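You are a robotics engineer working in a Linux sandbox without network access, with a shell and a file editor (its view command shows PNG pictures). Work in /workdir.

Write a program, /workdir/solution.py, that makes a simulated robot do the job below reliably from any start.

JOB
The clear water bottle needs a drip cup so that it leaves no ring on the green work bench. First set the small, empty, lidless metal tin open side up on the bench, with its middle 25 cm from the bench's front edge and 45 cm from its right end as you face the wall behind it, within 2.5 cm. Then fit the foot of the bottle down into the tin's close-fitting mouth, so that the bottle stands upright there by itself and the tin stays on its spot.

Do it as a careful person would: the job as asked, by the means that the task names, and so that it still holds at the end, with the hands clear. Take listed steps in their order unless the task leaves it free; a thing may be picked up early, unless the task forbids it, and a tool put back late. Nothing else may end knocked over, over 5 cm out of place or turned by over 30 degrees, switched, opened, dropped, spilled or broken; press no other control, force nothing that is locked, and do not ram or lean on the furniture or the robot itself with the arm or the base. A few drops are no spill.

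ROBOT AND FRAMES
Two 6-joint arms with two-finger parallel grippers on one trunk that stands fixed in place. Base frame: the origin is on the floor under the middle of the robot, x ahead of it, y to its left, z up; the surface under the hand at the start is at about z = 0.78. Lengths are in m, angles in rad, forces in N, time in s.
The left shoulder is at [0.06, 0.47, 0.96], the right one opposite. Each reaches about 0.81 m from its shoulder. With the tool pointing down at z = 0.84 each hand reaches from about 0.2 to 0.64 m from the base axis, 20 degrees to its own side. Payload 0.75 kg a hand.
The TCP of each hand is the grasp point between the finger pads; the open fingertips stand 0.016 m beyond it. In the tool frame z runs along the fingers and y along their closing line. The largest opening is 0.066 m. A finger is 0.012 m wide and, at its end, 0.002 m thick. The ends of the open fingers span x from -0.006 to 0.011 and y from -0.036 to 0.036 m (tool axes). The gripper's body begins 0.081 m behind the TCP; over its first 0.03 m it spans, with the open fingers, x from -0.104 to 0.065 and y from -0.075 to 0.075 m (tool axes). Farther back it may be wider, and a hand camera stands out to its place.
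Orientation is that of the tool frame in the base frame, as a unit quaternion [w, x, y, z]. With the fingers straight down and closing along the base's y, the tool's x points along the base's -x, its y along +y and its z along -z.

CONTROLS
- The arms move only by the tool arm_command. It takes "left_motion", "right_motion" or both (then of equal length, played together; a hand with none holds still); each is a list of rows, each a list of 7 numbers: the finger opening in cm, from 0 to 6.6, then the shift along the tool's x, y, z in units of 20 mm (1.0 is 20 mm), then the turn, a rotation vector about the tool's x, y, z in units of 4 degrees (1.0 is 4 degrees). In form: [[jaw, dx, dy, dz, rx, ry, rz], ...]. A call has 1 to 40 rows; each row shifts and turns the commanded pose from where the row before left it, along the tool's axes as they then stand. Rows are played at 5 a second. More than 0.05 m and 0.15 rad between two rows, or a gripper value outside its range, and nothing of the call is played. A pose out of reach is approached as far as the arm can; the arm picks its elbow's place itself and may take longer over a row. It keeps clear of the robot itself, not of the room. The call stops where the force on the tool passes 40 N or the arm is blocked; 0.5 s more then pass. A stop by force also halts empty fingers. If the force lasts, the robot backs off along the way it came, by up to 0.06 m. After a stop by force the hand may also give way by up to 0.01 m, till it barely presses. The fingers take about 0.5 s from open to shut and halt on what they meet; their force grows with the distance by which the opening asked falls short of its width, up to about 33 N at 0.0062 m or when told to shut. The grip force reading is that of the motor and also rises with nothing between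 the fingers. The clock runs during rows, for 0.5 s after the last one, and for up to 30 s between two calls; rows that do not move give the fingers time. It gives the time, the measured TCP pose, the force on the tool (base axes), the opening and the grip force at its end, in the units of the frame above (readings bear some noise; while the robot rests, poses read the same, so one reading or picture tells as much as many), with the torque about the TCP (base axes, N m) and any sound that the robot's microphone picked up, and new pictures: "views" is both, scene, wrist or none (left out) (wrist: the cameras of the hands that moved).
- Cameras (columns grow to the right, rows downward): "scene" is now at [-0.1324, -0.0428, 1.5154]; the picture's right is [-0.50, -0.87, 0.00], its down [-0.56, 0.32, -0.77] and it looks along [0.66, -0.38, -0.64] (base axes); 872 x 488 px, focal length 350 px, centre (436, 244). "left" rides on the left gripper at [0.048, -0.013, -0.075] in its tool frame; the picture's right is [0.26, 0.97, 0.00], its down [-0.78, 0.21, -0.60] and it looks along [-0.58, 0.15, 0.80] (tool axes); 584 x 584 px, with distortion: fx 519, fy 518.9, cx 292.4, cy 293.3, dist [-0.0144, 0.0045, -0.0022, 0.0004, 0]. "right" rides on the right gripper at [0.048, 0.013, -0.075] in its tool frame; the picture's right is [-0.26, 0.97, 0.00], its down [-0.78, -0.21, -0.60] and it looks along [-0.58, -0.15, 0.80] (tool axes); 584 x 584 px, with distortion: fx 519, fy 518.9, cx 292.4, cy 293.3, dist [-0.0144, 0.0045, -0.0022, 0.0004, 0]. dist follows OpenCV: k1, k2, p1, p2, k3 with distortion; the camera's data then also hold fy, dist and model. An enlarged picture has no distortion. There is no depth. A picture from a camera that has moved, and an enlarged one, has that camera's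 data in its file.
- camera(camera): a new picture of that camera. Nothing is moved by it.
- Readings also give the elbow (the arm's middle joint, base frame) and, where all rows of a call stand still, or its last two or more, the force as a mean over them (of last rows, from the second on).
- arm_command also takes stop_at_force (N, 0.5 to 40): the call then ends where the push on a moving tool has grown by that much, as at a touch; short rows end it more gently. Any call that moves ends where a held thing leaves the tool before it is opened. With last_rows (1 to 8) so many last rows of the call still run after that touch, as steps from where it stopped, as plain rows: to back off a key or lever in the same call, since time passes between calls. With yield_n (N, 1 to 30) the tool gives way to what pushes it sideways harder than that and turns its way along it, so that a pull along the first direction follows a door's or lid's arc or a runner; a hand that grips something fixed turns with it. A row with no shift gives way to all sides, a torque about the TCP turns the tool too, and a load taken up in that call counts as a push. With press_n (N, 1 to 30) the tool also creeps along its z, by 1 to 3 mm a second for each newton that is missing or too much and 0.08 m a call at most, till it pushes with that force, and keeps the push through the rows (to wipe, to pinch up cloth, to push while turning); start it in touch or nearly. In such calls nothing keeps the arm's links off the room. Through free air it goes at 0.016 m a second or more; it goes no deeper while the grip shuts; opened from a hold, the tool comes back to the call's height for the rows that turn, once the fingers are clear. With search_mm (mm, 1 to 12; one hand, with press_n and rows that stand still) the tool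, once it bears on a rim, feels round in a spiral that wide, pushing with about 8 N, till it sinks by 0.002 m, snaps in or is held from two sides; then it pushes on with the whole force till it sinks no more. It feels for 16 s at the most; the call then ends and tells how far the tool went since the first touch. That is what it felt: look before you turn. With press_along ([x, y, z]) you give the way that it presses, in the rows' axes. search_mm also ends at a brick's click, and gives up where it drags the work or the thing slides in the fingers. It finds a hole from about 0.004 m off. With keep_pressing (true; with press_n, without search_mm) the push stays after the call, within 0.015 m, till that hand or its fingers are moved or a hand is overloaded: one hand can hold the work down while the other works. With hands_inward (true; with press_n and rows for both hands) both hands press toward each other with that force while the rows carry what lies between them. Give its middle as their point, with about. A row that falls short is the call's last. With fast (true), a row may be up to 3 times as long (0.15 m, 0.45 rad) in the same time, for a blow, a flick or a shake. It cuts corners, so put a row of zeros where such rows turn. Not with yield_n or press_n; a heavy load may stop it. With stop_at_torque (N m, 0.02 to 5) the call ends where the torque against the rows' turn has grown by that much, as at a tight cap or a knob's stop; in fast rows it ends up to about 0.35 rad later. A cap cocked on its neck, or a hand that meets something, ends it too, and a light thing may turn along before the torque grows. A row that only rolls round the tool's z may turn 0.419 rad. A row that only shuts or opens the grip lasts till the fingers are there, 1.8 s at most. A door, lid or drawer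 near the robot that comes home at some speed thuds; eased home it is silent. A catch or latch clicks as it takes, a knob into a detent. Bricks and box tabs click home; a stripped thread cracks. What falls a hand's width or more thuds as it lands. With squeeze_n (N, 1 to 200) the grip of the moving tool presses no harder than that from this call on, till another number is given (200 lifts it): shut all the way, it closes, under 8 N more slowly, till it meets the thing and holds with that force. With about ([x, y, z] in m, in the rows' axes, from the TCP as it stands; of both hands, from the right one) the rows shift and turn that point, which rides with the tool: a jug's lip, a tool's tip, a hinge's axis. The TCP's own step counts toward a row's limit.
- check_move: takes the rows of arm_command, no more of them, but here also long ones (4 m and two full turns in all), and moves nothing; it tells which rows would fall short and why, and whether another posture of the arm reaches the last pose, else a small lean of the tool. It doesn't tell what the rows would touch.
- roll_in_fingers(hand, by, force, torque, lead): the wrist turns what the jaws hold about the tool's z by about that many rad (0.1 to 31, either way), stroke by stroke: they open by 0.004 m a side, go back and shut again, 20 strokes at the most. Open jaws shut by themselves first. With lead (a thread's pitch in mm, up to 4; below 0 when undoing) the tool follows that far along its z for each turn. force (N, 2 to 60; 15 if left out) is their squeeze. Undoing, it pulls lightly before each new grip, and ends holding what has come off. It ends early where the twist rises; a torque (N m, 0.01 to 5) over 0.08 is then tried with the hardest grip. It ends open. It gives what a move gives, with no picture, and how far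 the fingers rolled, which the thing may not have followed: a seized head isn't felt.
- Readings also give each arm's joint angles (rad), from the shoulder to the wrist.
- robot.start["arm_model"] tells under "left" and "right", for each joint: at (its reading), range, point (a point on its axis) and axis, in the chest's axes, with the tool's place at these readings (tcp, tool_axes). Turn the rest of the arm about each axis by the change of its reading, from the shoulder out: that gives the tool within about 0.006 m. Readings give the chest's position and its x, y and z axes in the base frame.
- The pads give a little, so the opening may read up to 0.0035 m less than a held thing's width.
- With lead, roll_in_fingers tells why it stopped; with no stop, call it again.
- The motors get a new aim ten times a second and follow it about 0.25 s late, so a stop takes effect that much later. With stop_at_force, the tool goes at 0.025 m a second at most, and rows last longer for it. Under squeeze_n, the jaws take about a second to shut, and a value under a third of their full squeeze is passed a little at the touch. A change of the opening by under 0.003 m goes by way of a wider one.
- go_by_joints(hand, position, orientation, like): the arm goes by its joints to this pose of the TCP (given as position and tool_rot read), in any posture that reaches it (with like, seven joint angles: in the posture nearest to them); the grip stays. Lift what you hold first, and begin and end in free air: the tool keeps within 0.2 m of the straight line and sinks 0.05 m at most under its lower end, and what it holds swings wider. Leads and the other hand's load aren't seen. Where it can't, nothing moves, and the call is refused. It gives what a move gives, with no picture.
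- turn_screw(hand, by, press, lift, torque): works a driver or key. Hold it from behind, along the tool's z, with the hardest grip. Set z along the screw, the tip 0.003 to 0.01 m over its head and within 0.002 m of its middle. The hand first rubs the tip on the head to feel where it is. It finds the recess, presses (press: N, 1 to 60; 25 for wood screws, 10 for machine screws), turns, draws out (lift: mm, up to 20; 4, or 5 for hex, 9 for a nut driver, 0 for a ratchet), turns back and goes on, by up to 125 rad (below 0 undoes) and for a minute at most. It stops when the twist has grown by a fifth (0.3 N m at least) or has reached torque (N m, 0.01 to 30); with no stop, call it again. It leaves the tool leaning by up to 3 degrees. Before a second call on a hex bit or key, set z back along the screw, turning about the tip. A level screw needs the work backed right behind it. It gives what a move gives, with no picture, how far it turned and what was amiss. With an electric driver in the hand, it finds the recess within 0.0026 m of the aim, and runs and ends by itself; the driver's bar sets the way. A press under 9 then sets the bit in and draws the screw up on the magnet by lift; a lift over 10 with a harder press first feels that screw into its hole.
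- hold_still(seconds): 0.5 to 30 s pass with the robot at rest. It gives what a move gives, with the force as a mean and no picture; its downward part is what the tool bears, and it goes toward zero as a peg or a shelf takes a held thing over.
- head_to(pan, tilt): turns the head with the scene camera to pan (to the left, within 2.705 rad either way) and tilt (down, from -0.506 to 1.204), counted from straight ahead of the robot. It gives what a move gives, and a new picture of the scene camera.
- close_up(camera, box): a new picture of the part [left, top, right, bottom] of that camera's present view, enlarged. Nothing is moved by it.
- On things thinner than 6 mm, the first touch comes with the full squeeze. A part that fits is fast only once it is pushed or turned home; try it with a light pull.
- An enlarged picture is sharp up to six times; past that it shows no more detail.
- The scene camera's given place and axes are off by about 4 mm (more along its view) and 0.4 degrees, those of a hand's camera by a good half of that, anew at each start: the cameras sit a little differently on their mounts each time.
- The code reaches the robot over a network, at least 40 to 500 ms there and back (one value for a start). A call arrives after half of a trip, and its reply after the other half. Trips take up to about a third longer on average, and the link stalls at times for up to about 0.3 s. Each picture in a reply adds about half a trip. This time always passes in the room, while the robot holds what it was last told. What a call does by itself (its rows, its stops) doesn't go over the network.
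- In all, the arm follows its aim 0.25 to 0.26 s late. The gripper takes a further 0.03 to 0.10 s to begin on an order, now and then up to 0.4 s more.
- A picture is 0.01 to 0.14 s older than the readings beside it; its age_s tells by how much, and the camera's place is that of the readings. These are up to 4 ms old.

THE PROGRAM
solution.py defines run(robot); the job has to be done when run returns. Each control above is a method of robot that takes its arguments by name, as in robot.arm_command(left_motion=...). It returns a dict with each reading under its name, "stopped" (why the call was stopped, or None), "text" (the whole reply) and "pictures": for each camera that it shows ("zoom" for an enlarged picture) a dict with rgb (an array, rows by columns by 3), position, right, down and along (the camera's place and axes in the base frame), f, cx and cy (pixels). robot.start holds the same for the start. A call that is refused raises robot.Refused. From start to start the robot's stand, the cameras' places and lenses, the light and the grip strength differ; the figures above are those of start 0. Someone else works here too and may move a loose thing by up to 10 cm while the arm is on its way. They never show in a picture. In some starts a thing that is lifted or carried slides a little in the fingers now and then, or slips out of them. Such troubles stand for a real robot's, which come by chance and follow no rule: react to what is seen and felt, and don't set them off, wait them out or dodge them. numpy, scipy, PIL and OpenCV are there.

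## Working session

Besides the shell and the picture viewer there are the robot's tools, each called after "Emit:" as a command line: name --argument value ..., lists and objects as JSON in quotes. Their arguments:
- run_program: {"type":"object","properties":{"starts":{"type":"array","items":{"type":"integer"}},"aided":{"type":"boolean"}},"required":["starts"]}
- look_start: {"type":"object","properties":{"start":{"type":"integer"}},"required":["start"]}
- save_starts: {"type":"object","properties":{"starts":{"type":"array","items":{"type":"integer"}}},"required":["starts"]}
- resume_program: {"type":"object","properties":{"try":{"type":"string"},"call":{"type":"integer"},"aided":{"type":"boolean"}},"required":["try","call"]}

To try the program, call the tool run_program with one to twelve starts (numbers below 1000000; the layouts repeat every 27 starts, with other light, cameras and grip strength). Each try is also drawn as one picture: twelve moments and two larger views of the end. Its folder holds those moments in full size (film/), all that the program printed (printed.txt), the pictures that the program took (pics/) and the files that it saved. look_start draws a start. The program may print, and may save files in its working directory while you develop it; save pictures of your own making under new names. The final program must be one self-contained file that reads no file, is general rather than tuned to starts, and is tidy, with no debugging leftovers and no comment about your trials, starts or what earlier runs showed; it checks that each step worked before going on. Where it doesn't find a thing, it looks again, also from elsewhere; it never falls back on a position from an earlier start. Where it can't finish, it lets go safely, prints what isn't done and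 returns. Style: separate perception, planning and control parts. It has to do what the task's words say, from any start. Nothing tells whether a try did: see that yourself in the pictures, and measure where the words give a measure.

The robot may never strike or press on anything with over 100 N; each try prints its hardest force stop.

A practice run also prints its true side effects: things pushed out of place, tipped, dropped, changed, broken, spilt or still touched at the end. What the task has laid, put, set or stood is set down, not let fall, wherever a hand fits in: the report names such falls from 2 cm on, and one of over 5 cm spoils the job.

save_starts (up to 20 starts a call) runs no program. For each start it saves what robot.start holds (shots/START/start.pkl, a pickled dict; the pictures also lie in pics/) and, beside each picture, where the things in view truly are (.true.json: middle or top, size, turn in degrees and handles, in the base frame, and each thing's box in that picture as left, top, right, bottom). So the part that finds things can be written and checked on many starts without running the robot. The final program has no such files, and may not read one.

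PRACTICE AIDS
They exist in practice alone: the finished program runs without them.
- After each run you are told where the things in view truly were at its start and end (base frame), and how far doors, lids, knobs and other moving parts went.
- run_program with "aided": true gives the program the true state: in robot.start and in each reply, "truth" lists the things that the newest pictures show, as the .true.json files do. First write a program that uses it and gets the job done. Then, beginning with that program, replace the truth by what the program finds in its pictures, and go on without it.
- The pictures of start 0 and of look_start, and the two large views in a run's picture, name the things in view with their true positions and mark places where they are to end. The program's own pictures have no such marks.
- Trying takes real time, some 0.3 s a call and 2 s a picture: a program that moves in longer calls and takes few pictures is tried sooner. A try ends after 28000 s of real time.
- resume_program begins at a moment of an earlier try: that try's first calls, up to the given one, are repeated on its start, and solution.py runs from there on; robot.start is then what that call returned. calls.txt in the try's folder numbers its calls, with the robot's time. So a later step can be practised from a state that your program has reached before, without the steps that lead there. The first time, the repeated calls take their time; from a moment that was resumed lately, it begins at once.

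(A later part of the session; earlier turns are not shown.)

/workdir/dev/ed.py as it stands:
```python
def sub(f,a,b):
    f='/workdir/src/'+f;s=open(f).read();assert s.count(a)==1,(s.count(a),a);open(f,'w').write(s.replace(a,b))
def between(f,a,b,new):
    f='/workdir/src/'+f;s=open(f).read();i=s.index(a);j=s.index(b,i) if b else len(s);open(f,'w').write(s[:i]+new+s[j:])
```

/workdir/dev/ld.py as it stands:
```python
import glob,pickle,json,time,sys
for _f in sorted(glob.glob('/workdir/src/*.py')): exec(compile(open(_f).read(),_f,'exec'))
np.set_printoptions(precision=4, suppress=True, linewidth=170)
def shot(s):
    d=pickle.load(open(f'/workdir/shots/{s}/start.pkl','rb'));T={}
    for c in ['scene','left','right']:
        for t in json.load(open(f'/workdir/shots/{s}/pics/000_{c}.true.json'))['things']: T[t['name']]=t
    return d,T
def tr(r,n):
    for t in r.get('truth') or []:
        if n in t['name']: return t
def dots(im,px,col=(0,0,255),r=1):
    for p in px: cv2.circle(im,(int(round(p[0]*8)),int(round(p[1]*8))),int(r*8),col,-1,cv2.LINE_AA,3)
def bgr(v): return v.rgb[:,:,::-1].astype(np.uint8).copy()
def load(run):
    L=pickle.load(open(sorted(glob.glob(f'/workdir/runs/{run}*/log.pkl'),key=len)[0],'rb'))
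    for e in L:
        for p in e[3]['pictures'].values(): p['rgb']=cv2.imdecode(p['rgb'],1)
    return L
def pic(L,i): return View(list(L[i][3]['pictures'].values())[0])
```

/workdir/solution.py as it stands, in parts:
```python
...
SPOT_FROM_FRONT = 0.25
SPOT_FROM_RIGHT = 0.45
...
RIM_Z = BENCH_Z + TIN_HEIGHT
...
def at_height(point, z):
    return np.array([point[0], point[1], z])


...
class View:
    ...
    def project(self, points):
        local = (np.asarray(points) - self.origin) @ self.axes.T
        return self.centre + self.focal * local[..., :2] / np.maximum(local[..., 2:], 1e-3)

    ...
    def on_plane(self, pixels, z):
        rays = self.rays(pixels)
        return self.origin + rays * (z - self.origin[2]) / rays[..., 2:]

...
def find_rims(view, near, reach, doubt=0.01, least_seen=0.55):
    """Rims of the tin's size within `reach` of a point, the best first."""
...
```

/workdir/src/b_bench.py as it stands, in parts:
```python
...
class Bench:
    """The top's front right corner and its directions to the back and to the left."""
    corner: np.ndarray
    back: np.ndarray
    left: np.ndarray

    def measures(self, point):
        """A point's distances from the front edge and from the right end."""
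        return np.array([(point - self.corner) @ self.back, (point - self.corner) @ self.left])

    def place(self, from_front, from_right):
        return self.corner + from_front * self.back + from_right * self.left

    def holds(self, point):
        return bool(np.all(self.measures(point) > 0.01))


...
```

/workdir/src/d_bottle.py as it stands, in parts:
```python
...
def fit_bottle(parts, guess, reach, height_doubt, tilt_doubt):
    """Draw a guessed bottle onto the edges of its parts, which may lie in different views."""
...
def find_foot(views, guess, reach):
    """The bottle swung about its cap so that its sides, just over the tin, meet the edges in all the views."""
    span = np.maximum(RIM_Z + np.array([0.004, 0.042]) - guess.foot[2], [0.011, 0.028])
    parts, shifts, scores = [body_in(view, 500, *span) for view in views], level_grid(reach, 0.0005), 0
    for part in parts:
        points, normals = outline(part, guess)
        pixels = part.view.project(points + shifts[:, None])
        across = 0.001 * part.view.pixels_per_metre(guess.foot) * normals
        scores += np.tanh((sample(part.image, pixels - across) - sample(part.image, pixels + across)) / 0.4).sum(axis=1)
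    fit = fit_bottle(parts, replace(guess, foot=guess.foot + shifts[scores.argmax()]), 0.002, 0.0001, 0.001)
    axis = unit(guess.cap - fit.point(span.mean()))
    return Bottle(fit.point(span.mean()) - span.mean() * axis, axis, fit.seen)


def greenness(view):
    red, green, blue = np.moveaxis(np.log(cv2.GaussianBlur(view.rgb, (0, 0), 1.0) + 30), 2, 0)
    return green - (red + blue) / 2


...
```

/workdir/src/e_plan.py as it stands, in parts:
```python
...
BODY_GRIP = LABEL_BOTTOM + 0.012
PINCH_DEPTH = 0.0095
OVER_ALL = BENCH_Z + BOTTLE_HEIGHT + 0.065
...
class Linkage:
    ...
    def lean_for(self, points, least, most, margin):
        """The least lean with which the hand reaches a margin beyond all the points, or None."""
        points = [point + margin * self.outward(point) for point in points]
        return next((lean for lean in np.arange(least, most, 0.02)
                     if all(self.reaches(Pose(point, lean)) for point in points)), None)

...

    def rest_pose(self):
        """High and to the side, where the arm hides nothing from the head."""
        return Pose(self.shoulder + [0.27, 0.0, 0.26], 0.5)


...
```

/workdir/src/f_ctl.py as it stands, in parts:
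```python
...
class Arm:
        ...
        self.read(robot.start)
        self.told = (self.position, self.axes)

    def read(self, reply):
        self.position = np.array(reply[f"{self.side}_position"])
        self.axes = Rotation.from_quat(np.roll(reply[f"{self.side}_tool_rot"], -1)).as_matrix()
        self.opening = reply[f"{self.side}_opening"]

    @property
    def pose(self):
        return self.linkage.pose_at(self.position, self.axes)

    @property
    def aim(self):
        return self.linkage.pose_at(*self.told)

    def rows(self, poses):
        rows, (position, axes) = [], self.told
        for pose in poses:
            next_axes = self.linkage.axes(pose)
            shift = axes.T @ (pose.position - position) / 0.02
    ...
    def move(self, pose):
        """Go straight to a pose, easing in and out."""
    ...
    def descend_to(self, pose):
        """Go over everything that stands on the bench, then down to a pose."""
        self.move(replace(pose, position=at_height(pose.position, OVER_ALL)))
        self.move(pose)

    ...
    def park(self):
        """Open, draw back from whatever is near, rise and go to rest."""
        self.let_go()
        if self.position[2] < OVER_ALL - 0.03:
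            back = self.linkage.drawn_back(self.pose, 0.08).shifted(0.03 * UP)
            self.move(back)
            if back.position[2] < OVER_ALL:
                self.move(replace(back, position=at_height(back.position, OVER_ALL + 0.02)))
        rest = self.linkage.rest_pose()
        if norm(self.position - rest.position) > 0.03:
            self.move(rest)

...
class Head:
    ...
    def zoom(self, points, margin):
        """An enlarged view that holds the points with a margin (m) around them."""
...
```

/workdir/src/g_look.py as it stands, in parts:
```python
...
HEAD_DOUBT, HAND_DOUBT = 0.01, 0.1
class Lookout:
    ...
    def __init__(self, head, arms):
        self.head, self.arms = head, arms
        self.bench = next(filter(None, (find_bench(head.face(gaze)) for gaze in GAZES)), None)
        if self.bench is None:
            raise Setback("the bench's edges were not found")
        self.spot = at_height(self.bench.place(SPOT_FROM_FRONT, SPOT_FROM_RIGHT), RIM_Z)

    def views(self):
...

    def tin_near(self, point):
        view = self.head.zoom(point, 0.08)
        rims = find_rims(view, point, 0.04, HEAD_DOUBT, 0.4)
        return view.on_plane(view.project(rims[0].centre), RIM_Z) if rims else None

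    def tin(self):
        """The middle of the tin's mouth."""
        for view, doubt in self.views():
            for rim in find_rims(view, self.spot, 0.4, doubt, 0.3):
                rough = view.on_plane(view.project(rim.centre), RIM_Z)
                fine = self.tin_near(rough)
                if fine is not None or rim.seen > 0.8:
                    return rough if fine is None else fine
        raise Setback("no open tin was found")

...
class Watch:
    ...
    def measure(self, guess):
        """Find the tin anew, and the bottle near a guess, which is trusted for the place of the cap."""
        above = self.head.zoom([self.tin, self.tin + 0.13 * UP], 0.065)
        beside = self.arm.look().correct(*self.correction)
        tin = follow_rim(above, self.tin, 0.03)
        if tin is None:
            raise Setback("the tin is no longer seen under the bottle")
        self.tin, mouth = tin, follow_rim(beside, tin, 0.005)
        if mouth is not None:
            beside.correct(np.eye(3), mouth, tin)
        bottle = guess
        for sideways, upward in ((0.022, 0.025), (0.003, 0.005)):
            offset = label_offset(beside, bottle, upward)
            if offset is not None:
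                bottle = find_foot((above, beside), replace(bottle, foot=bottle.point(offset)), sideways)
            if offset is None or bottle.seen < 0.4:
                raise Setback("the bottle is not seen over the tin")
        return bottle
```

Emit:
run_program --starts '[14,15,16,17,18,19,20,21]' --aided true

```text
start 14: the program ran to its end; ended at 130 s after 91 calls; force stops 0; side effects: none; picture: runs/037_start14/film.png
truly, at the start (base frame, m): used-up polish tin middle [0.45, 0.13, 0.789], turned -90.0 degrees; green work bench top [0.49, 0.37, 0.78], turned -90.0 degrees; water bottle middle [0.53, -0.15, 0.886], turned -90.0 degrees; lid middle [0.53, -0.15, 0.99], turned -90.0 degrees; right bench drawer middle [0.406, -0.137, 0.662], slid to 0.0 (shut 0.0, open 0.33)
truly, at the end (base frame, m): used-up polish tin middle [0.476, -0.018, 0.789], turned -105.0 degrees; green work bench top [0.49, 0.37, 0.78], turned -90.0 degrees; water bottle middle [0.476, -0.021, 0.891], turned -78.0 degrees
truly, parts that move: right bench drawer slides from 0 (shut) to 330 (open) mm: 0 at the start, 0 to 0 on the way, 0 at the end; left small cupboard door turns from 0 (shut) to 112 (open) degrees: 0 at the start, 0 to 0 on the way, 0 at the end; right small cupboard door turns from 0 (shut) to 112 (open) degrees: 0 at the start, 0 to 0 on the way, 0 at the end; middle bench drawer slides from 0 (shut) to 330 (open) mm: 0 at the start, 0 to 0 on the way, 0 at the end
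The bottle's foot is 13 mm deep in the tin.
Done: the bottle stands in the tin, 24.9 cm from the front edge and 45.4 cm from the right end.

start 15: the program ran to its end; ended at 152 s after 116 calls; force stops 0; side effects: none; picture: runs/037_start15/film.png
truly, at the start (base frame, m): used-up polish tin middle [0.45, 0.08, 0.789], turned -90.0 degrees; green work bench top [0.49, 0.32, 0.78], turned -90.0 degrees; water bottle middle [0.53, -0.2, 0.886], turned -90.0 degrees; lid middle [0.53, -0.2, 0.99], turned -90.0 degrees; sole brush middle [0.55, -0.38, 0.797], turned -70.0 degrees; right bench drawer middle [0.406, -0.187, 0.662], slid to 0.0 (shut 0.0, open 0.33); right small cupboard door middle [0.774, -0.119, 1.002], turned to 0.0 degrees (shut 0.0, open 112.0); middle bench drawer middle [0.406, 0.32, 0.662], slid to 0.0 (shut 0.0, open 0.33); left small cupboard door middle [0.774, 0.159, 1.002], turned to 0.0 degrees (shut 0.0, open 112.0)
truly, at the end (base frame, m): used-up polish tin middle [0.474, -0.07, 0.789], turned -104.0 degrees; green work bench top [0.49, 0.32, 0.78], turned -90.0 degrees; water bottle middle [0.475, -0.072, 0.891], turned -75.0 degrees
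truly, parts that move: right bench drawer slides from 0 (shut) to 330 (open) mm: 0 at the start, 0 to 0 on the way, 0 at the end; right small cupboard door turns from 0 (shut) to 112 (open) degrees: 0 at the start, 0 to 0 on the way, 0 at the end; middle bench drawer slides from 0 (shut) to 330 (open) mm: 0 at the start, 0 to 0 on the way, 0 at the end; left small cupboard door turns from 0 (shut) to 112 (open) degrees: 0 at the start, 0 to 0 on the way, 0 at the end
The bottle's foot is 13 mm deep in the tin.
Done: the bottle stands in the tin, 24.9 cm from the front edge and 45.4 cm from the right end.

start 16: the program ran to its end; ended at 142 s after 96 calls; force stops 0; side effects: none; picture: runs/037_start16/film.png
truly, at the start (base frame, m): used-up polish tin middle [0.45, 0.18, 0.789], turned -90.0 degrees; green work bench top [0.49, 0.42, 0.78], turned -90.0 degrees; water bottle middle [0.53, -0.1, 0.886], turned -90.0 degrees; lid middle [0.53, -0.1, 0.99], turned -90.0 degrees; sole brush middle [0.55, -0.28, 0.797], turned -70.0 degrees; left small cupboard door middle [0.774, 0.259, 1.002], turned to 0.0 degrees (shut 0.0, open 112.0); right bench drawer middle [0.406, -0.087, 0.662], slid to 0.0 (shut 0.0, open 0.33); olive duster middle [0.606, 0.534, 0.793], its own corners [[0.668, 0.596, 0.781], [0.549, 0.575, 0.782], [0.549, 0.505, 0.782], [0.67, 0.499, 0.782]], 36% lying open; middle bench drawer middle [0.406, 0.42, 0.662], slid to 0.0 (shut 0.0, open 0.33)
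truly, at the end (base frame, m): used-up polish tin middle [0.471, 0.026, 0.789], turned -100.0 degrees; green work bench top [0.49, 0.42, 0.78], turned -90.0 degrees; water bottle middle [0.471, 0.026, 0.89], turned -77.0 degrees
truly, parts that move: left small cupboard door turns from 0 (shut) to 112 (open) degrees: 0 at the start, 0 to 0 on the way, 0 at the end; right bench drawer slides from 0 (shut) to 330 (open) mm: 0 at the start, 0 to 0 on the way, 0 at the end; middle bench drawer slides from 0 (shut) to 330 (open) mm: 0 at the start, 0 to 0 on the way, 0 at the end; right small cupboard door turns from 0 (shut) to 112 (open) degrees: 0 at the start, 0 to 0 on the way, 0 at the end
The bottle's foot is 14 mm deep in the tin.
Done: the bottle stands in the tin, 24.5 cm from the front edge and 45.0 cm from the right end.

start 17: the program ran to its end; ended at 150 s after 93 calls; force stops 0; side effects: none; picture: runs/037_start17/film.png
truly, at the start (base frame, m): used-up polish tin middle [0.45, 0.13, 0.789], turned -90.0 degrees; green work bench top [0.49, 0.37, 0.78], turned -90.0 degrees; water bottle middle [0.53, -0.15, 0.886], turned -90.0 degrees; lid middle [0.53, -0.15, 0.99], turned -90.0 degrees; right bench drawer middle [0.406, -0.137, 0.662], slid to 0.0 (shut 0.0, open 0.33); sole brush middle [0.55, -0.33, 0.797], turned -70.0 degrees; middle bench drawer middle [0.406, 0.37, 0.662], slid to 0.0 (shut 0.0, open 0.33); left small cupboard door middle [0.774, 0.209, 1.002], turned to 0.0 degrees (shut 0.0, open 112.0); olive duster middle [0.606, 0.484, 0.793], its own corners [[0.668, 0.546, 0.781], [0.549, 0.525, 0.782], [0.549, 0.455, 0.782], [0.67, 0.449, 0.782]], 36% lying open; right small cupboard door middle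 [0.774, -0.069, 1.002], turned to 0.0 degrees (shut 0.0, open 112.0)
truly, at the end (base frame, m): used-up polish tin middle [0.469, -0.027, 0.789], turned -109.0 degrees; green work bench top [0.49, 0.37, 0.78], turned -90.0 degrees; water bottle middle [0.47, -0.027, 0.891], turned -78.0 degrees
truly, parts that move: right bench drawer slides from 0 (shut) to 330 (open) mm: 0 at the start, 0 to 0 on the way, 0 at the end; middle bench drawer slides from 0 (shut) to 330 (open) mm: 0 at the start, 0 to 0 on the way, 0 at the end; left small cupboard door turns from 0 (shut) to 112 (open) degrees: 0 at the start, 0 to 0 on the way, 0 at the end; right small cupboard door turns from 0 (shut) to 112 (open) degrees: 0 at the start, 0 to 0 on the way, 0 at the end
The bottle's foot is 15 mm deep in the tin.
Done: the bottle stands in the tin, 24.4 cm from the front edge and 44.9 cm from the right end.

start 18: the program ran to its end; ended at 151 s after 86 calls; force stops 0; side effects: none; picture: runs/037_start18/film.png
truly, at the start (base frame, m): used-up polish tin middle [0.45, 0.08, 0.789], turned -90.0 degrees; green work bench top [0.49, 0.32, 0.78], turned -90.0 degrees; water bottle middle [0.53, -0.2, 0.886], turned -90.0 degrees; lid middle [0.53, -0.2, 0.99], turned -90.0 degrees; sole brush middle [0.55, -0.38, 0.797], turned -70.0 degrees; middle bench drawer middle [0.406, 0.32, 0.662], slid to 0.0 (shut 0.0, open 0.33); right bench drawer middle [0.406, -0.187, 0.662], slid to 0.0 (shut 0.0, open 0.33); left small cupboard door middle [0.774, 0.159, 1.002], turned to 0.0 degrees (shut 0.0, open 112.0)
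truly, at the end (base frame, m): used-up polish tin middle [0.463, -0.072, 0.789], turned -107.0 degrees; green work bench top [0.49, 0.32, 0.78], turned -90.0 degrees; water bottle middle [0.463, -0.073, 0.891], turned -76.0 degrees
truly, parts that move: middle bench drawer slides from 0 (shut) to 330 (open) mm: 0 at the start, 0 to 0 on the way, 0 at the end; right bench drawer slides from 0 (shut) to 330 (open) mm: 0 at the start, 0 to 0 on the way, 0 at the end; left small cupboard door turns from 0 (shut) to 112 (open) degrees: 0 at the start, 0 to 0 on the way, 0 at the end; right small cupboard door turns from 0 (shut) to 112 (open) degrees: 0 at the start, 0 to 0 on the way, 0 at the end
The bottle's foot is 14 mm deep in the tin.
Done: the bottle stands in the tin, 23.9 cm from the front edge and 45.7 cm from the right end.

start 19: the program ran to its end; ended at 148 s after 96 calls; force stops 0; side effects: none; picture: runs/037_start19/film.png
truly, at the start (base frame, m): used-up polish tin middle [0.45, 0.18, 0.789], turned -90.0 degrees; green work bench top [0.49, 0.42, 0.78], turned -90.0 degrees; water bottle middle [0.53, -0.1, 0.886], turned -90.0 degrees; lid middle [0.53, -0.1, 0.99], turned -90.0 degrees; sole brush middle [0.55, -0.28, 0.797], turned -70.0 degrees; right bench drawer middle [0.406, -0.087, 0.662], slid to 0.0 (shut 0.0, open 0.33)
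truly, at the end (base frame, m): used-up polish tin middle [0.47, 0.023, 0.789], turned -108.0 degrees; green work bench top [0.49, 0.42, 0.78], turned -90.0 degrees; water bottle middle [0.47, 0.022, 0.891], turned -84.0 degrees
truly, parts that move: right bench drawer slides from 0 (shut) to 330 (open) mm: 0 at the start, 0 to 0 on the way, 0 at the end; left small cupboard door turns from 0 (shut) to 112 (open) degrees: 0 at the start, 0 to 0 on the way, 0 at the end; right small cupboard door turns from 0 (shut) to 112 (open) degrees: 0 at the start, 0 to 0 on the way, 0 at the end; middle bench drawer slides from 0 (shut) to 330 (open) mm: 0 at the start, 0 to 0 on the way, 0 at the end
The bottle's foot is 14 mm deep in the tin.
Done: the bottle stands in the tin, 24.4 cm from the front edge and 44.6 cm from the right end.

start 20: the program ran to its end; ended at 146 s after 105 calls; force stops 0; side effects: none; picture: runs/037_start20/film.png
truly, at the start (base frame, m): used-up polish tin middle [0.45, 0.13, 0.789], turned -90.0 degrees; green work bench top [0.49, 0.37, 0.78], turned -90.0 degrees; water bottle middle [0.53, -0.15, 0.886], turned -90.0 degrees; right bench drawer middle [0.406, -0.137, 0.662], slid to 0.0 (shut 0.0, open 0.33); sole brush middle [0.55, -0.33, 0.797], turned -70.0 degrees; middle bench drawer middle [0.406, 0.37, 0.662], slid to 0.0 (shut 0.0, open 0.33); right small cupboard door middle [0.774, -0.069, 1.002], turned to 0.0 degrees (shut 0.0, open 112.0)
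truly, at the end (base frame, m): used-up polish tin middle [0.463, -0.035, 0.789], turned -102.0 degrees; green work bench top [0.49, 0.37, 0.78], turned -90.0 degrees; water bottle middle [0.463, -0.036, 0.89], turned -79.0 degrees
truly, parts that move: right bench drawer slides from 0 (shut) to 330 (open) mm: 0 at the start, 0 to 0 on the way, 0 at the end; middle bench drawer slides from 0 (shut) to 330 (open) mm: 0 at the start, 0 to 0 on the way, 0 at the end; right small cupboard door turns from 0 (shut) to 112 (open) degrees: 0 at the start, 0 to 0 on the way, 0 at the end; left small cupboard door turns from 0 (shut) to 112 (open) degrees: 0 at the start, 0 to 0 on the way, 0 at the end
The bottle's foot is 14 mm deep in the tin.
Done: the bottle stands in the tin, 23.8 cm from the front edge and 44.4 cm from the right end.

start 21: the program ran to its end; ended at 129 s after 92 calls; force stops 0; side effects: none; picture: runs/037_start21/film.png
truly, at the start (base frame, m): used-up polish tin middle [0.45, 0.18, 0.789], turned -90.0 degrees; green work bench top [0.49, 0.42, 0.78], turned -90.0 degrees; water bottle middle [0.53, -0.1, 0.886], turned -90.0 degrees; lid middle [0.53, -0.1, 0.99], turned -90.0 degrees; sole brush middle [0.55, -0.28, 0.797], turned -70.0 degrees; right bench drawer middle [0.406, -0.087, 0.662], slid to 0.0 (shut 0.0, open 0.33); left small cupboard door middle [0.774, 0.259, 1.002], turned to 0.0 degrees (shut 0.0, open 112.0); middle bench drawer middle [0.406, 0.42, 0.662], slid to 0.0 (shut 0.0, open 0.33); right small cupboard door middle [0.774, -0.019, 1.002], turned to 0.0 degrees (shut 0.0, open 112.0)
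truly, at the end (base frame, m): used-up polish tin middle [0.458, 0.025, 0.789], turned -104.0 degrees; green work bench top [0.49, 0.42, 0.78], turned -90.0 degrees; water bottle middle [0.458, 0.024, 0.89], turned -80.0 degrees
truly, parts that move: right bench drawer slides from 0 (shut) to 330 (open) mm: 0 at the start, 0 to 0 on the way, 0 at the end; left small cupboard door turns from 0 (shut) to 112 (open) degrees: 0 at the start, 0 to 0 on the way, 0 at the end; middle bench drawer slides from 0 (shut) to 330 (open) mm: 0 at the start, 0 to 0 on the way, 0 at the end; right small cupboard door turns from 0 (shut) to 112 (open) degrees: 0 at the start, 0 to 0 on the way, 0 at the end
The bottle's foot is 15 mm deep in the tin.
Done: the bottle stands in the tin, 23.3 cm from the front edge and 45.0 cm from the right end.
```

```bash
cd /workdir; cat src/*.py > keep/v3.py; python3 dev/spot.py runs/037*; for r in runs/036* runs/037*; do r=${r#runs/}; echo $r measures $(dev/tr $r | grep -c "SEE measure") presses $(dev/tr $r | grep -c " r seat/press_home/press") STOP $(dev/tr $r | grep -c "STOP\|SOUND"); done; dev/tr 037_start15 | grep "SEE measure" | sed 's/bottle.*gap/gap/; s/SEE measure//'
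```

```text
037_start14  dz  -6.9 spot   0.6   4.5 scaled  -1.8   0.1 placing  -1.6   0.5 enter   2   1 wait   6   0 press  -1   6 total   6  12
037_start15  dz  -5.3 spot   3.8   3.6 scaled   1.9   0.2 placing  -3.8  -0.6 enter   2   4 wait   7   1 press  -5   2 total   4  10
037_start16  dz  -4.1 spot   1.9   3.6 scaled   0.5   1.0 placing  -1.9  -1.6 enter  -1   2 wait   2   3 press   0  -1 total   1   6
037_start17  dz  -3.2 spot  -0.5   1.9 scaled  -1.6  -0.1 placing  -8.5  -3.9 enter   0   0 wait  -3   0 press  11   5 total  -1   3
037_start18  dz   0.6 spot  -0.8  -2.7 scaled  -0.6  -2.3 placing  -6.2   4.7 enter   1   2 wait   3  -1 press  -4   5 total  -7   8
037_start19  dz  -7.9 spot   3.0   4.3 scaled   0.2  -0.7 placing   0.0  -1.3 enter   0   2 wait   0   0 press  -3  -2 total  -0   3
037_start20  dz  -2.9 spot   1.6  -1.0 scaled   0.6  -2.8 placing  -5.6  -4.0 enter   2   0 wait   0   1 press  -5  -1 total  -7  -5
037_start21  dz  -4.2 spot   4.7   4.2 scaled   3.2   1.6 placing  -2.7  -1.2 enter  -1   0 wait  -3  -1 press -10   3 total -12   5
mean         dz  -4.2 spot   1.8   2.3 scaled   0.3  -0.4 placing  -3.8  -0.9 enter   1   1 wait   2   0 press  -2   2 total  -2   5
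std          dz   2.5 spot   1.8   2.5 scaled   1.6   1.4 placing   2.6   2.6 enter   1   1 wait   3   1 press   6   3 total   6   5
036_start10 measures 7 presses 2 STOP 0
036_start11 measures 8 presses 2 STOP 1
036_start12 measures 7 presses 2 STOP 0
036_start13 measures 7 presses 2 STOP 0
036_start6 measures 7 presses 2 STOP 0
036_start7 measures 8 presses 2 STOP 0
036_start8 measures 8 presses 2 STOP 1
036_start9 measures 7 presses 2 STOP 0
037_start14 measures 8 presses 2 STOP 0
037_start15 measures 16 presses 2 STOP 0
037_start16 measures 10 presses 2 STOP 0
037_start17 measures 7 presses 2 STOP 0
037_start18 measures 7 presses 2 STOP 0
037_start19 measures 9 presses 3 STOP 0
037_start20 measures 13 presses 2 STOP 1
037_start21 measures 8 presses 2 STOP 0
#47  gap [7.4 -4.9 14.3] [-2.2 1.5] 0.98 guess [-0.4 0.2 15.1] tin [0.47 -0.077 0.789] 0 gap [7 -4 12] [0 0]
#50  gap [2.7 -2.3 9.4] [-1.6 1 ] 0.99 guess [2.7 -1.6 9.4] tin [0.47 -0.077 0.789] 0 gap [1 -2 8] [1.1 -0.6]
#53  gap [1.5 -1.5 5 ] [-1.2 0.8] 0.94 guess [1.5 -0.8 4.7] tin [0.47 -0.077 0.789] 0 gap [-1 0 3] [1.7 -1.1]
#56  gap [2.6 0.8 4.5] [-1  0.5] 0.97 guess [2.3 0.7 4.4] tin [0.47 -0.077 0.789] 0 gap [2 2 3] [1.1 -1.1]
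#59  gap [1.4 0.8 3.3] [-0.5 0.2] 0.96 guess [1.6 1.1 3.6] tin [0.47 -0.077 0.789] 0 gap [-1 1 2] [2.2 -1.1]
#62  gap [1.7 0.5 -0.6] [-1  0.3] 0.94 guess [1.2 0.4 -1 ] tin [0.47 -0.076 0.79] 1 gap [1 0 -3] [1.7 -1.1]
#65  gap [1.6 1.6 -0.7] [-1.1 0.1] 0.94 guess [2  2.1 -0.6] tin [0.471 -0.075 0.789] 0 gap [1 2 -2] [1.1 -1.7]
#68  gap [1.1 2.3 3.4] [-0.7 -0.2] 0.97 guess [0.6 2  3.4] tin [0.47 -0.075 0.789] 0 gap [1 2 2] [1.7 -1.7]
#71  gap [0.1 1  3.2] [-0.3 -0.2] 0.97 guess [0.3 0.8 3.4] tin [0.47 -0.075 0.789] 0 gap [-1 1 2] [2.2 -1.7]
#74  gap [1.8 -0.5 -0.4] [-0.6 0.1] 0.95 guess [2.6 1.5 -1.1] tin [0.471 -0.075 0.789] 1 gap [1 0 -2] [1.7 -1.7]
#77  gap [1.5 -0.4 -0.9] [-0.8 0.3] 0.96 guess [1.8 0.5 -0.4] tin [0.471 -0.075 0.789] 1 gap [1 0 -2] [1.7 -1.1]
#80  gap [1.5 -0.5 -0.8] [-0.9 0.6] 0.96 guess [2.5 0.9 -0.9] tin [0.471 -0.075 0.789] 1 gap [2 -1 -2] [1.1 -0.6]
#83  gap [1.7 0.9 -1.1] [-1.2 0.3] 0.95 guess [2.2 1.5 -0.9] tin [0.472 -0.073 0.789] 1 gap [-1 1 -3] [1.7 -1.1]
#86  gap [1.3 0.8 -1.6] [-1.4 0.3] 0.97 guess [1.8 0.1 -1.5] tin [0.472 -0.073 0.789] 1 gap [-0 1 -3] [1.1 -1.1]
#106  gap [2.5 -1.1 -10.9] [-2.6 -0.6] 0.97 guess [-3.8 -5.8 -14.7] tin [0.475 -0.07 0.79] 1 gap [-1 1 -14] [0 -3.3]
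#111  gap [0.1 -0.1 -13.5] [0.9 -0.4] 0.95 guess [3.2 -1.5 -10.9] tin [0.474 -0.07 0.789] 0 gap [1 -1 -13] [0 -0.6]
```

```bash
cd /workdir && for r in 036_start11 036_start8 037_start20; do dev/tr $r | grep -B1 -A2 "STOP\|SOUND" | cut -c1-330; done; for r in runs/036* runs/037*; do r=${r#runs/}; echo $r $(dev/tr $r | grep -m1 "SEE measure" | sed 's/guess.*gap/true/; s/SEE measure//') '|' $(dev/tr $r | grep -B1 -A4 "place_tin/tin_near" | grep -E "TRUE|SEE" | sed 's/bottle.*//; s/.*zoom//; s/.*find_rims//'); done
```

```text
#23 MOVE 42.7 l park/park/move [0.4725 0.0179 0.9144] open 0.0657 0.1 F [17 -19 -3] 
#24 MOVE 44.6 l park/park/move [0.4691 0.0203 1.0774] open 0.0657 0.1 F [-11 12 -6] SOUND left hand out of reach approached as far as the arm can: row 5 row 5: the arm is stretched; short by 0.006 m and 0.0 rad
#25 MOVE 49.0 l park/park/move [0.3334 0.4721 1.2128] open 0.0657 0.0 F [4 -2 -5] 
#26 TRUE bottle/views/zoom tin [0.471 -0.023 0.789] 0 bottle [0.53 -0.15 0.886] 0 gap [59 -127 -19] [0 0]
#21 MOVE 32.0 l park/park/move [0.4783 0.0115 0.9155] open 0.0659 0.0 F [14 -16 -3] 
#22 MOVE 33.6 l park/park/move [0.4764 0.0128 1.0646] open 0.0659 0.0 F [-0 -0 1] SOUND left hand out of reach approached as far as the arm can: row 5 row 5: the arm is stretched; short by 0.013 m and 0.0 rad
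#23 MOVE 37.8 l park/park/move [0.33 0.4741 1.2175] open 0.0659 0.1 F [1 -2 -9] 
#24 TRUE bottle/views/zoom tin [0.479 -0.026 0.789] 0 bottle [0.53 -0.15 0.886] 0 gap [51 -124 -19] [0 0]
#24 MOVE 37.4 l park/park/move [0.4666 -0.0004 0.9145] open 0.066 0.2 F [19 -23 -3] 
#25 MOVE 39.0 l park/park/move [0.4613 0.0051 1.0785] open 0.066 0.0 F [-10 11 -4] SOUND left hand out of reach approached as far as the arm can: row 5 row 5: the arm is stretched; short by 0.005 m and 0.0 rad
#26 MOVE 43.2 l park/park/move [0.3345 0.4727 1.2075] open 0.066 0.0 F [3 -1 -10] 
#27 TRUE bottle/views/zoom tin [0.466 -0.035 0.789] 0 bottle [0.53 -0.15 0.886] 0 gap [64 -115 -19] [0 0]
036_start10 #43 gap [8.9 -0.9 13.1] [-2.6 0.5] 0.97 true [8 -1 12] [-1.1 0 ] |
036_start11 #48 gap [6.6 0.2 12.6] [-1.9 0.1] 0.98 true [5 0 12] [0.6 -0.6] |
036_start12 #45 gap [7.6 -1.9 14.9] [-1.9 0.6] 1.0 true [7 -2 14] [-0.6 0 ] |
036_start13 #42 gap [5.6 0.7 15.1] [-1.7 0.3] 0.99 true [6 -0 14] [-1.1 1.1] |
036_start6 #46 gap [7.8 -0.2 13.4] [-1.7 0 ] 0.99 true [7 0 13] [-0.6 -0.6] |
036_start7 #55 gap [7.7 0.8 13.8] [-2 -0] 1.0 true [6 2 13] [0 -1.7] |
036_start8 #44 gap [2.8 1.4 16.8] [-0.6 -0.3] 1.0 true [2 2 17] [0 -1.1] |
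036_start9 #55 gap [7.4 -6.2 16.9] [-2.3 1.9] 0.96 true [6 -6 14] [0 0] |
037_start14 #47 gap [5.1 -2.8 15.7] [-1.6 0.8] 0.98 true [5 -3 15] [-0.6 0 ] | tin [0.472 -0.016 0.79] 1 [[0.4654 -0.0078 0.7941] [1.4 0.1] 0.68]
037_start15 #47 gap [7.4 -4.9 14.3] [-2.2 1.5] 0.98 true [7 -4 12] [0 0] | tin [0.472 -0.072 0.792] 4 [[0.4754 -0.082 0.7949] [1 3.8] 0.63]
037_start16 #46 gap [9.5 -1.9 14.9] [-2.8 0.5] 0.98 true [8 -1 14] [-0.6 0 ] | tin [0.474 0.026 0.791] 3 [[0.4695 0.0218 0.7991] [1.6 1.3] 0.72]
037_start17 #46 gap [8.6 -0.8 14 ] [-2.5 0.7] 0.99 true [9 -1 13] [-0.6 0 ] | tin [0.466 -0.03 0.793] 7 []
037_start18 #45 gap [12 -1.5 13.2] [-3.2 0.5] 0.94 true [9 -2 12] [-0.6 0 ] | tin [0.466 -0.078 0.797] 13 []
037_start19 #47 gap [4.6 -3.9 18 ] [-1.4 1.4] 0.97 true [5 -3 16] [0.6 -1.1] | tin [0.474 0.028 0.791] 2 [[0.4717 0.0305 0.7943] [1.3 1.4] 0.72]
037_start20 #46 gap [4.5 1.9 13.4] [-1.4 -0.1] 0.95 true [4 2 13] [0 -1.1] | tin [0.474 -0.032 0.79] 0 [[0.4682 -0.0385 0.8 ] [0.1 0 ] 0.63]
037_start21 #48 gap [7.4 -2.4 16.3] [-2.1 1 ] 0.98 true [7 -3 15] [0 -0.6] | tin [0.478 0.028 0.791] 2 [[0.479 0.0248 0.7992] [1.2 1 ] 0.69]
```

```bash
cd /workdir && for s in 17 18 20; do dev/tr 037_start$s | grep -E "MOVE.*place_tin" | tail -9 | cut -c1-120; echo; done; python3 - <<'E'
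exec(open('/workdir/dev/ld.py').read())
ims=[]
for run in ('037_start17','037_start18','037_start20'):
    L=load(run)
    for i,e in enumerate(L):
        if 'place_tin/tin_near' in e[1]: ims.append(cv2.resize(bgr(pic(L,i)),(500,500)))
cv2.imwrite('my/m1.png',np.hstack(ims))
E
```

```text
#10 MOVE 18.9 l place_tin/descend_to/move [0.4293 0.1486 0.8602] open 0.066 0.0 F [4 -2 7] 
#12 MOVE 21.6 l place_tin/settle/nudge [0.4613 0.1472 0.8308] open 0.066 0.2 F [-13 9 3] 
#14 MOVE 23.7 l place_tin/settle/nudge [0.463 0.1492 0.8085] open 0.0401 0.1 F [-0 -2 5] 
#15 MOVE 25.2 l place_tin/grip [0.4627 0.1492 0.8081] open 0.0024 30.5 F [2 -4 6] 
#16 MOVE 26.6 l place_tin/carry/glide [0.4633 0.1487 0.8207] open 0.0024 30.7 F [-2 3 -10] 
#17 MOVE 30.8 l place_tin/carry/glide [0.486 -0.0143 0.8199] open 0.0019 30.9 F [-19 23 2] 
#18 MOVE 32.1 l place_tin/carry/glide [0.4863 -0.0141 0.8099] open 0.0019 31.0 F [1 -1 8] 
#20 MOVE 34.0 l place_tin/grip [0.486 -0.0132 0.8058] open 0.0178 0.1 F [-0 1 3] 
#21 MOVE 35.5 l place_tin/glide [0.4862 -0.0141 0.8353] open 0.0178 0.0 F [-3 2 -9] 

#11 MOVE 22.2 l place_tin/settle/nudge [0.4724 0.1272 0.8212] open 0.0659 0.1 F [-10 9 6] 
#13 MOVE 24.4 l place_tin/settle/nudge [0.4742 0.1294 0.798] open 0.04 0.1 F [-10 9 6] 
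#14 MOVE 26.1 l place_tin/grip [0.4746 0.1284 0.7986] open 0.0034 32.8 F [-7 6 5] 
#15 MOVE 27.5 l place_tin/carry/glide [0.472 0.1259 0.8099] open 0.0034 31.8 F [11 -10 -11] 
#16 MOVE 31.7 l place_tin/carry/glide [0.4969 -0.0363 0.8082] open 0.0028 31.7 F [-15 19 4] 
#17 MOVE 33.2 l place_tin/carry/glide [0.4979 -0.0381 0.8029] open 0.0027 31.7 F [-12 15 8] 
#18 MOVE 34.6 l place_tin/carry/settle/nudge [0.499 -0.0389 0.8029] open 0.0025 32.0 F [0 1 8] 
#20 MOVE 36.8 l place_tin/grip [0.4975 -0.0374 0.7978] open 0.0175 0.1 F [3 -3 6] 
#21 MOVE 38.4 l place_tin/glide [0.4969 -0.0377 0.8262] open 0.0175 0.0 F [-3 2 -9] 

#13 MOVE 20.8 l place_tin/settle/nudge [0.4663 0.143 0.8053] open 0.04 0.0 F [2 -3 5] 
#14 MOVE 22.2 l place_tin/grip [0.4661 0.1448 0.8049] open 0.0031 26.3 F [-2 1 6] 
#15 MOVE 23.5 l place_tin/carry/glide [0.4691 0.1441 0.8154] open 0.0031 26.9 F [-2 2 -11] 
#16 MOVE 24.7 l place_tin/carry/settle/nudge [0.4664 0.1432 0.8161] open 0.0031 26.8 F [15 -12 -8] 
#17 MOVE 28.8 l place_tin/carry/glide [0.4925 -0.0223 0.8183] open 0.0031 27.0 F [-20 24 2] 
#18 MOVE 30.0 l place_tin/carry/glide [0.4932 -0.0215 0.8054] open 0.0031 26.8 F [4 -3 5] 
#20 MOVE 31.4 l place_tin/carry/glide [0.4894 -0.0214 0.8043] open 0.0031 26.9 F [23 -24 -4] 
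#21 MOVE 32.9 l place_tin/grip [0.4886 -0.0214 0.8044] open 0.0178 0.0 F [20 -22 -3] 
#22 MOVE 34.3 l place_tin/glide [0.4868 -0.0225 0.8309] open 0.018 0.1 F [-1 2 -8] 
```

View /workdir/my/m1.png

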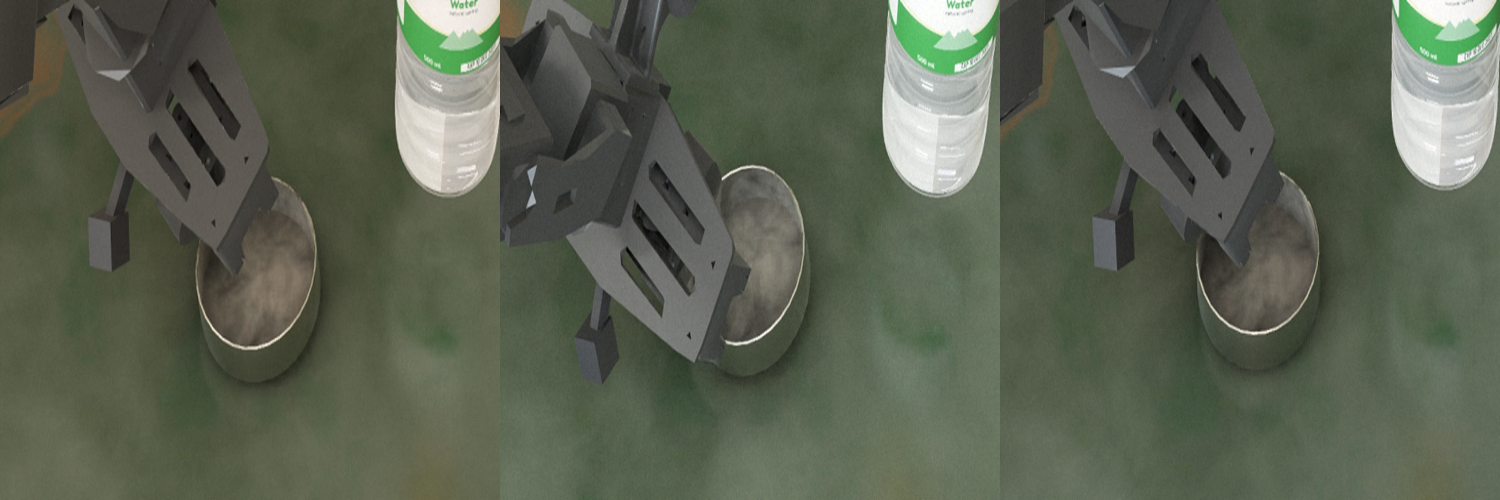

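```bash
cd /workdir && python3 - <<'E'
exec(open('dev/ed.py').read())
sub('e_plan.py','PINCH_DEPTH = 0.0095','PINCH_DEPTH = 0.011')
sub('e_plan.py','''    def rest_pose(self):''','''    def over(self, pose):
        """The pose raised over all that stands on the bench, leaning as much more as it takes to reach there."""
        high = at_height(pose.position, max(pose.position[2], OVER_ALL))
        return replace(pose, position=high, lean=self.lean_for([high], pose.lean, 1.5, margin=0.0) or 1.5)

    def rest_pose(self):''')
sub('f_ctl.py','self.move(replace(pose, position=at_height(pose.position, OVER_ALL)))','self.move(self.linkage.over(pose))')
sub('f_ctl.py','''            if back.position[2] < OVER_ALL:
                self.move(replace(back, position=at_height(back.position, OVER_ALL + 0.02)))
''','''            self.move(self.linkage.over(back))
''')
between('d_bottle.py','    fit = fit_bottle(parts, replace(guess, foot=guess.foot + shifts','def greenness','''    return fit_bottle(parts, replace(guess, foot=guess.foot + shifts[scores.argmax()]), 0.002, 0.0001, 0.001)


''')
sub('d_bottle.py','The bottle swung about its cap so that','The bottle shifted so that')
sub('g_look.py','which is trusted for the place of the cap','which is trusted for its axis')
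sub('b_bench.py','''    """The top's front right corner and its directions to the back and to the left."""
    corner: np.ndarray
    back: np.ndarray
    left: np.ndarray
''','''    """The top's front right corner, its directions to the back and to the left, and how long a metre on it seems."""
    corner: np.ndarray
    back: np.ndarray
    left: np.ndarray
    scale: float = 1.0
''')
sub('b_bench.py','(point - self.corner) @ self.left])','(point - self.corner) @ self.left]) / self.scale')
sub('b_bench.py','self.corner + from_front * self.back + from_right * self.left','self.corner + self.scale * (from_front * self.back + from_right * self.left)')
sub('g_look.py','''        self.spot = at_height(self.bench.place(SPOT_FROM_FRONT, SPOT_FROM_RIGHT), RIM_Z)
''','''
    @property
    def spot(self):
        return at_height(self.bench.place(SPOT_FROM_FRONT, SPOT_FROM_RIGHT), RIM_Z)
''')
between('g_look.py','    def tin_near(','    def tin(self)','''    def tin_near(self, point):
        """The middle of a mouth near this point, or None. One that is seen whole also gives the bench its scale."""
        view = self.head.zoom(point, 0.08)
        rims = find_rims(view, point, 0.04, HEAD_DOUBT, 0.4)
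        if not rims:
            return None
        if rims[0].seen > 0.9:
            self.bench.scale = np.clip((view.origin[2] - rims[0].centre[2]) / (view.origin[2] - RIM_Z), 0.98, 1.02)
        return view.on_plane(view.project(rims[0].centre), RIM_Z)

''')
E
cat src/*.py dev/rec2.py > solution.py
```

```text
(no output)
```

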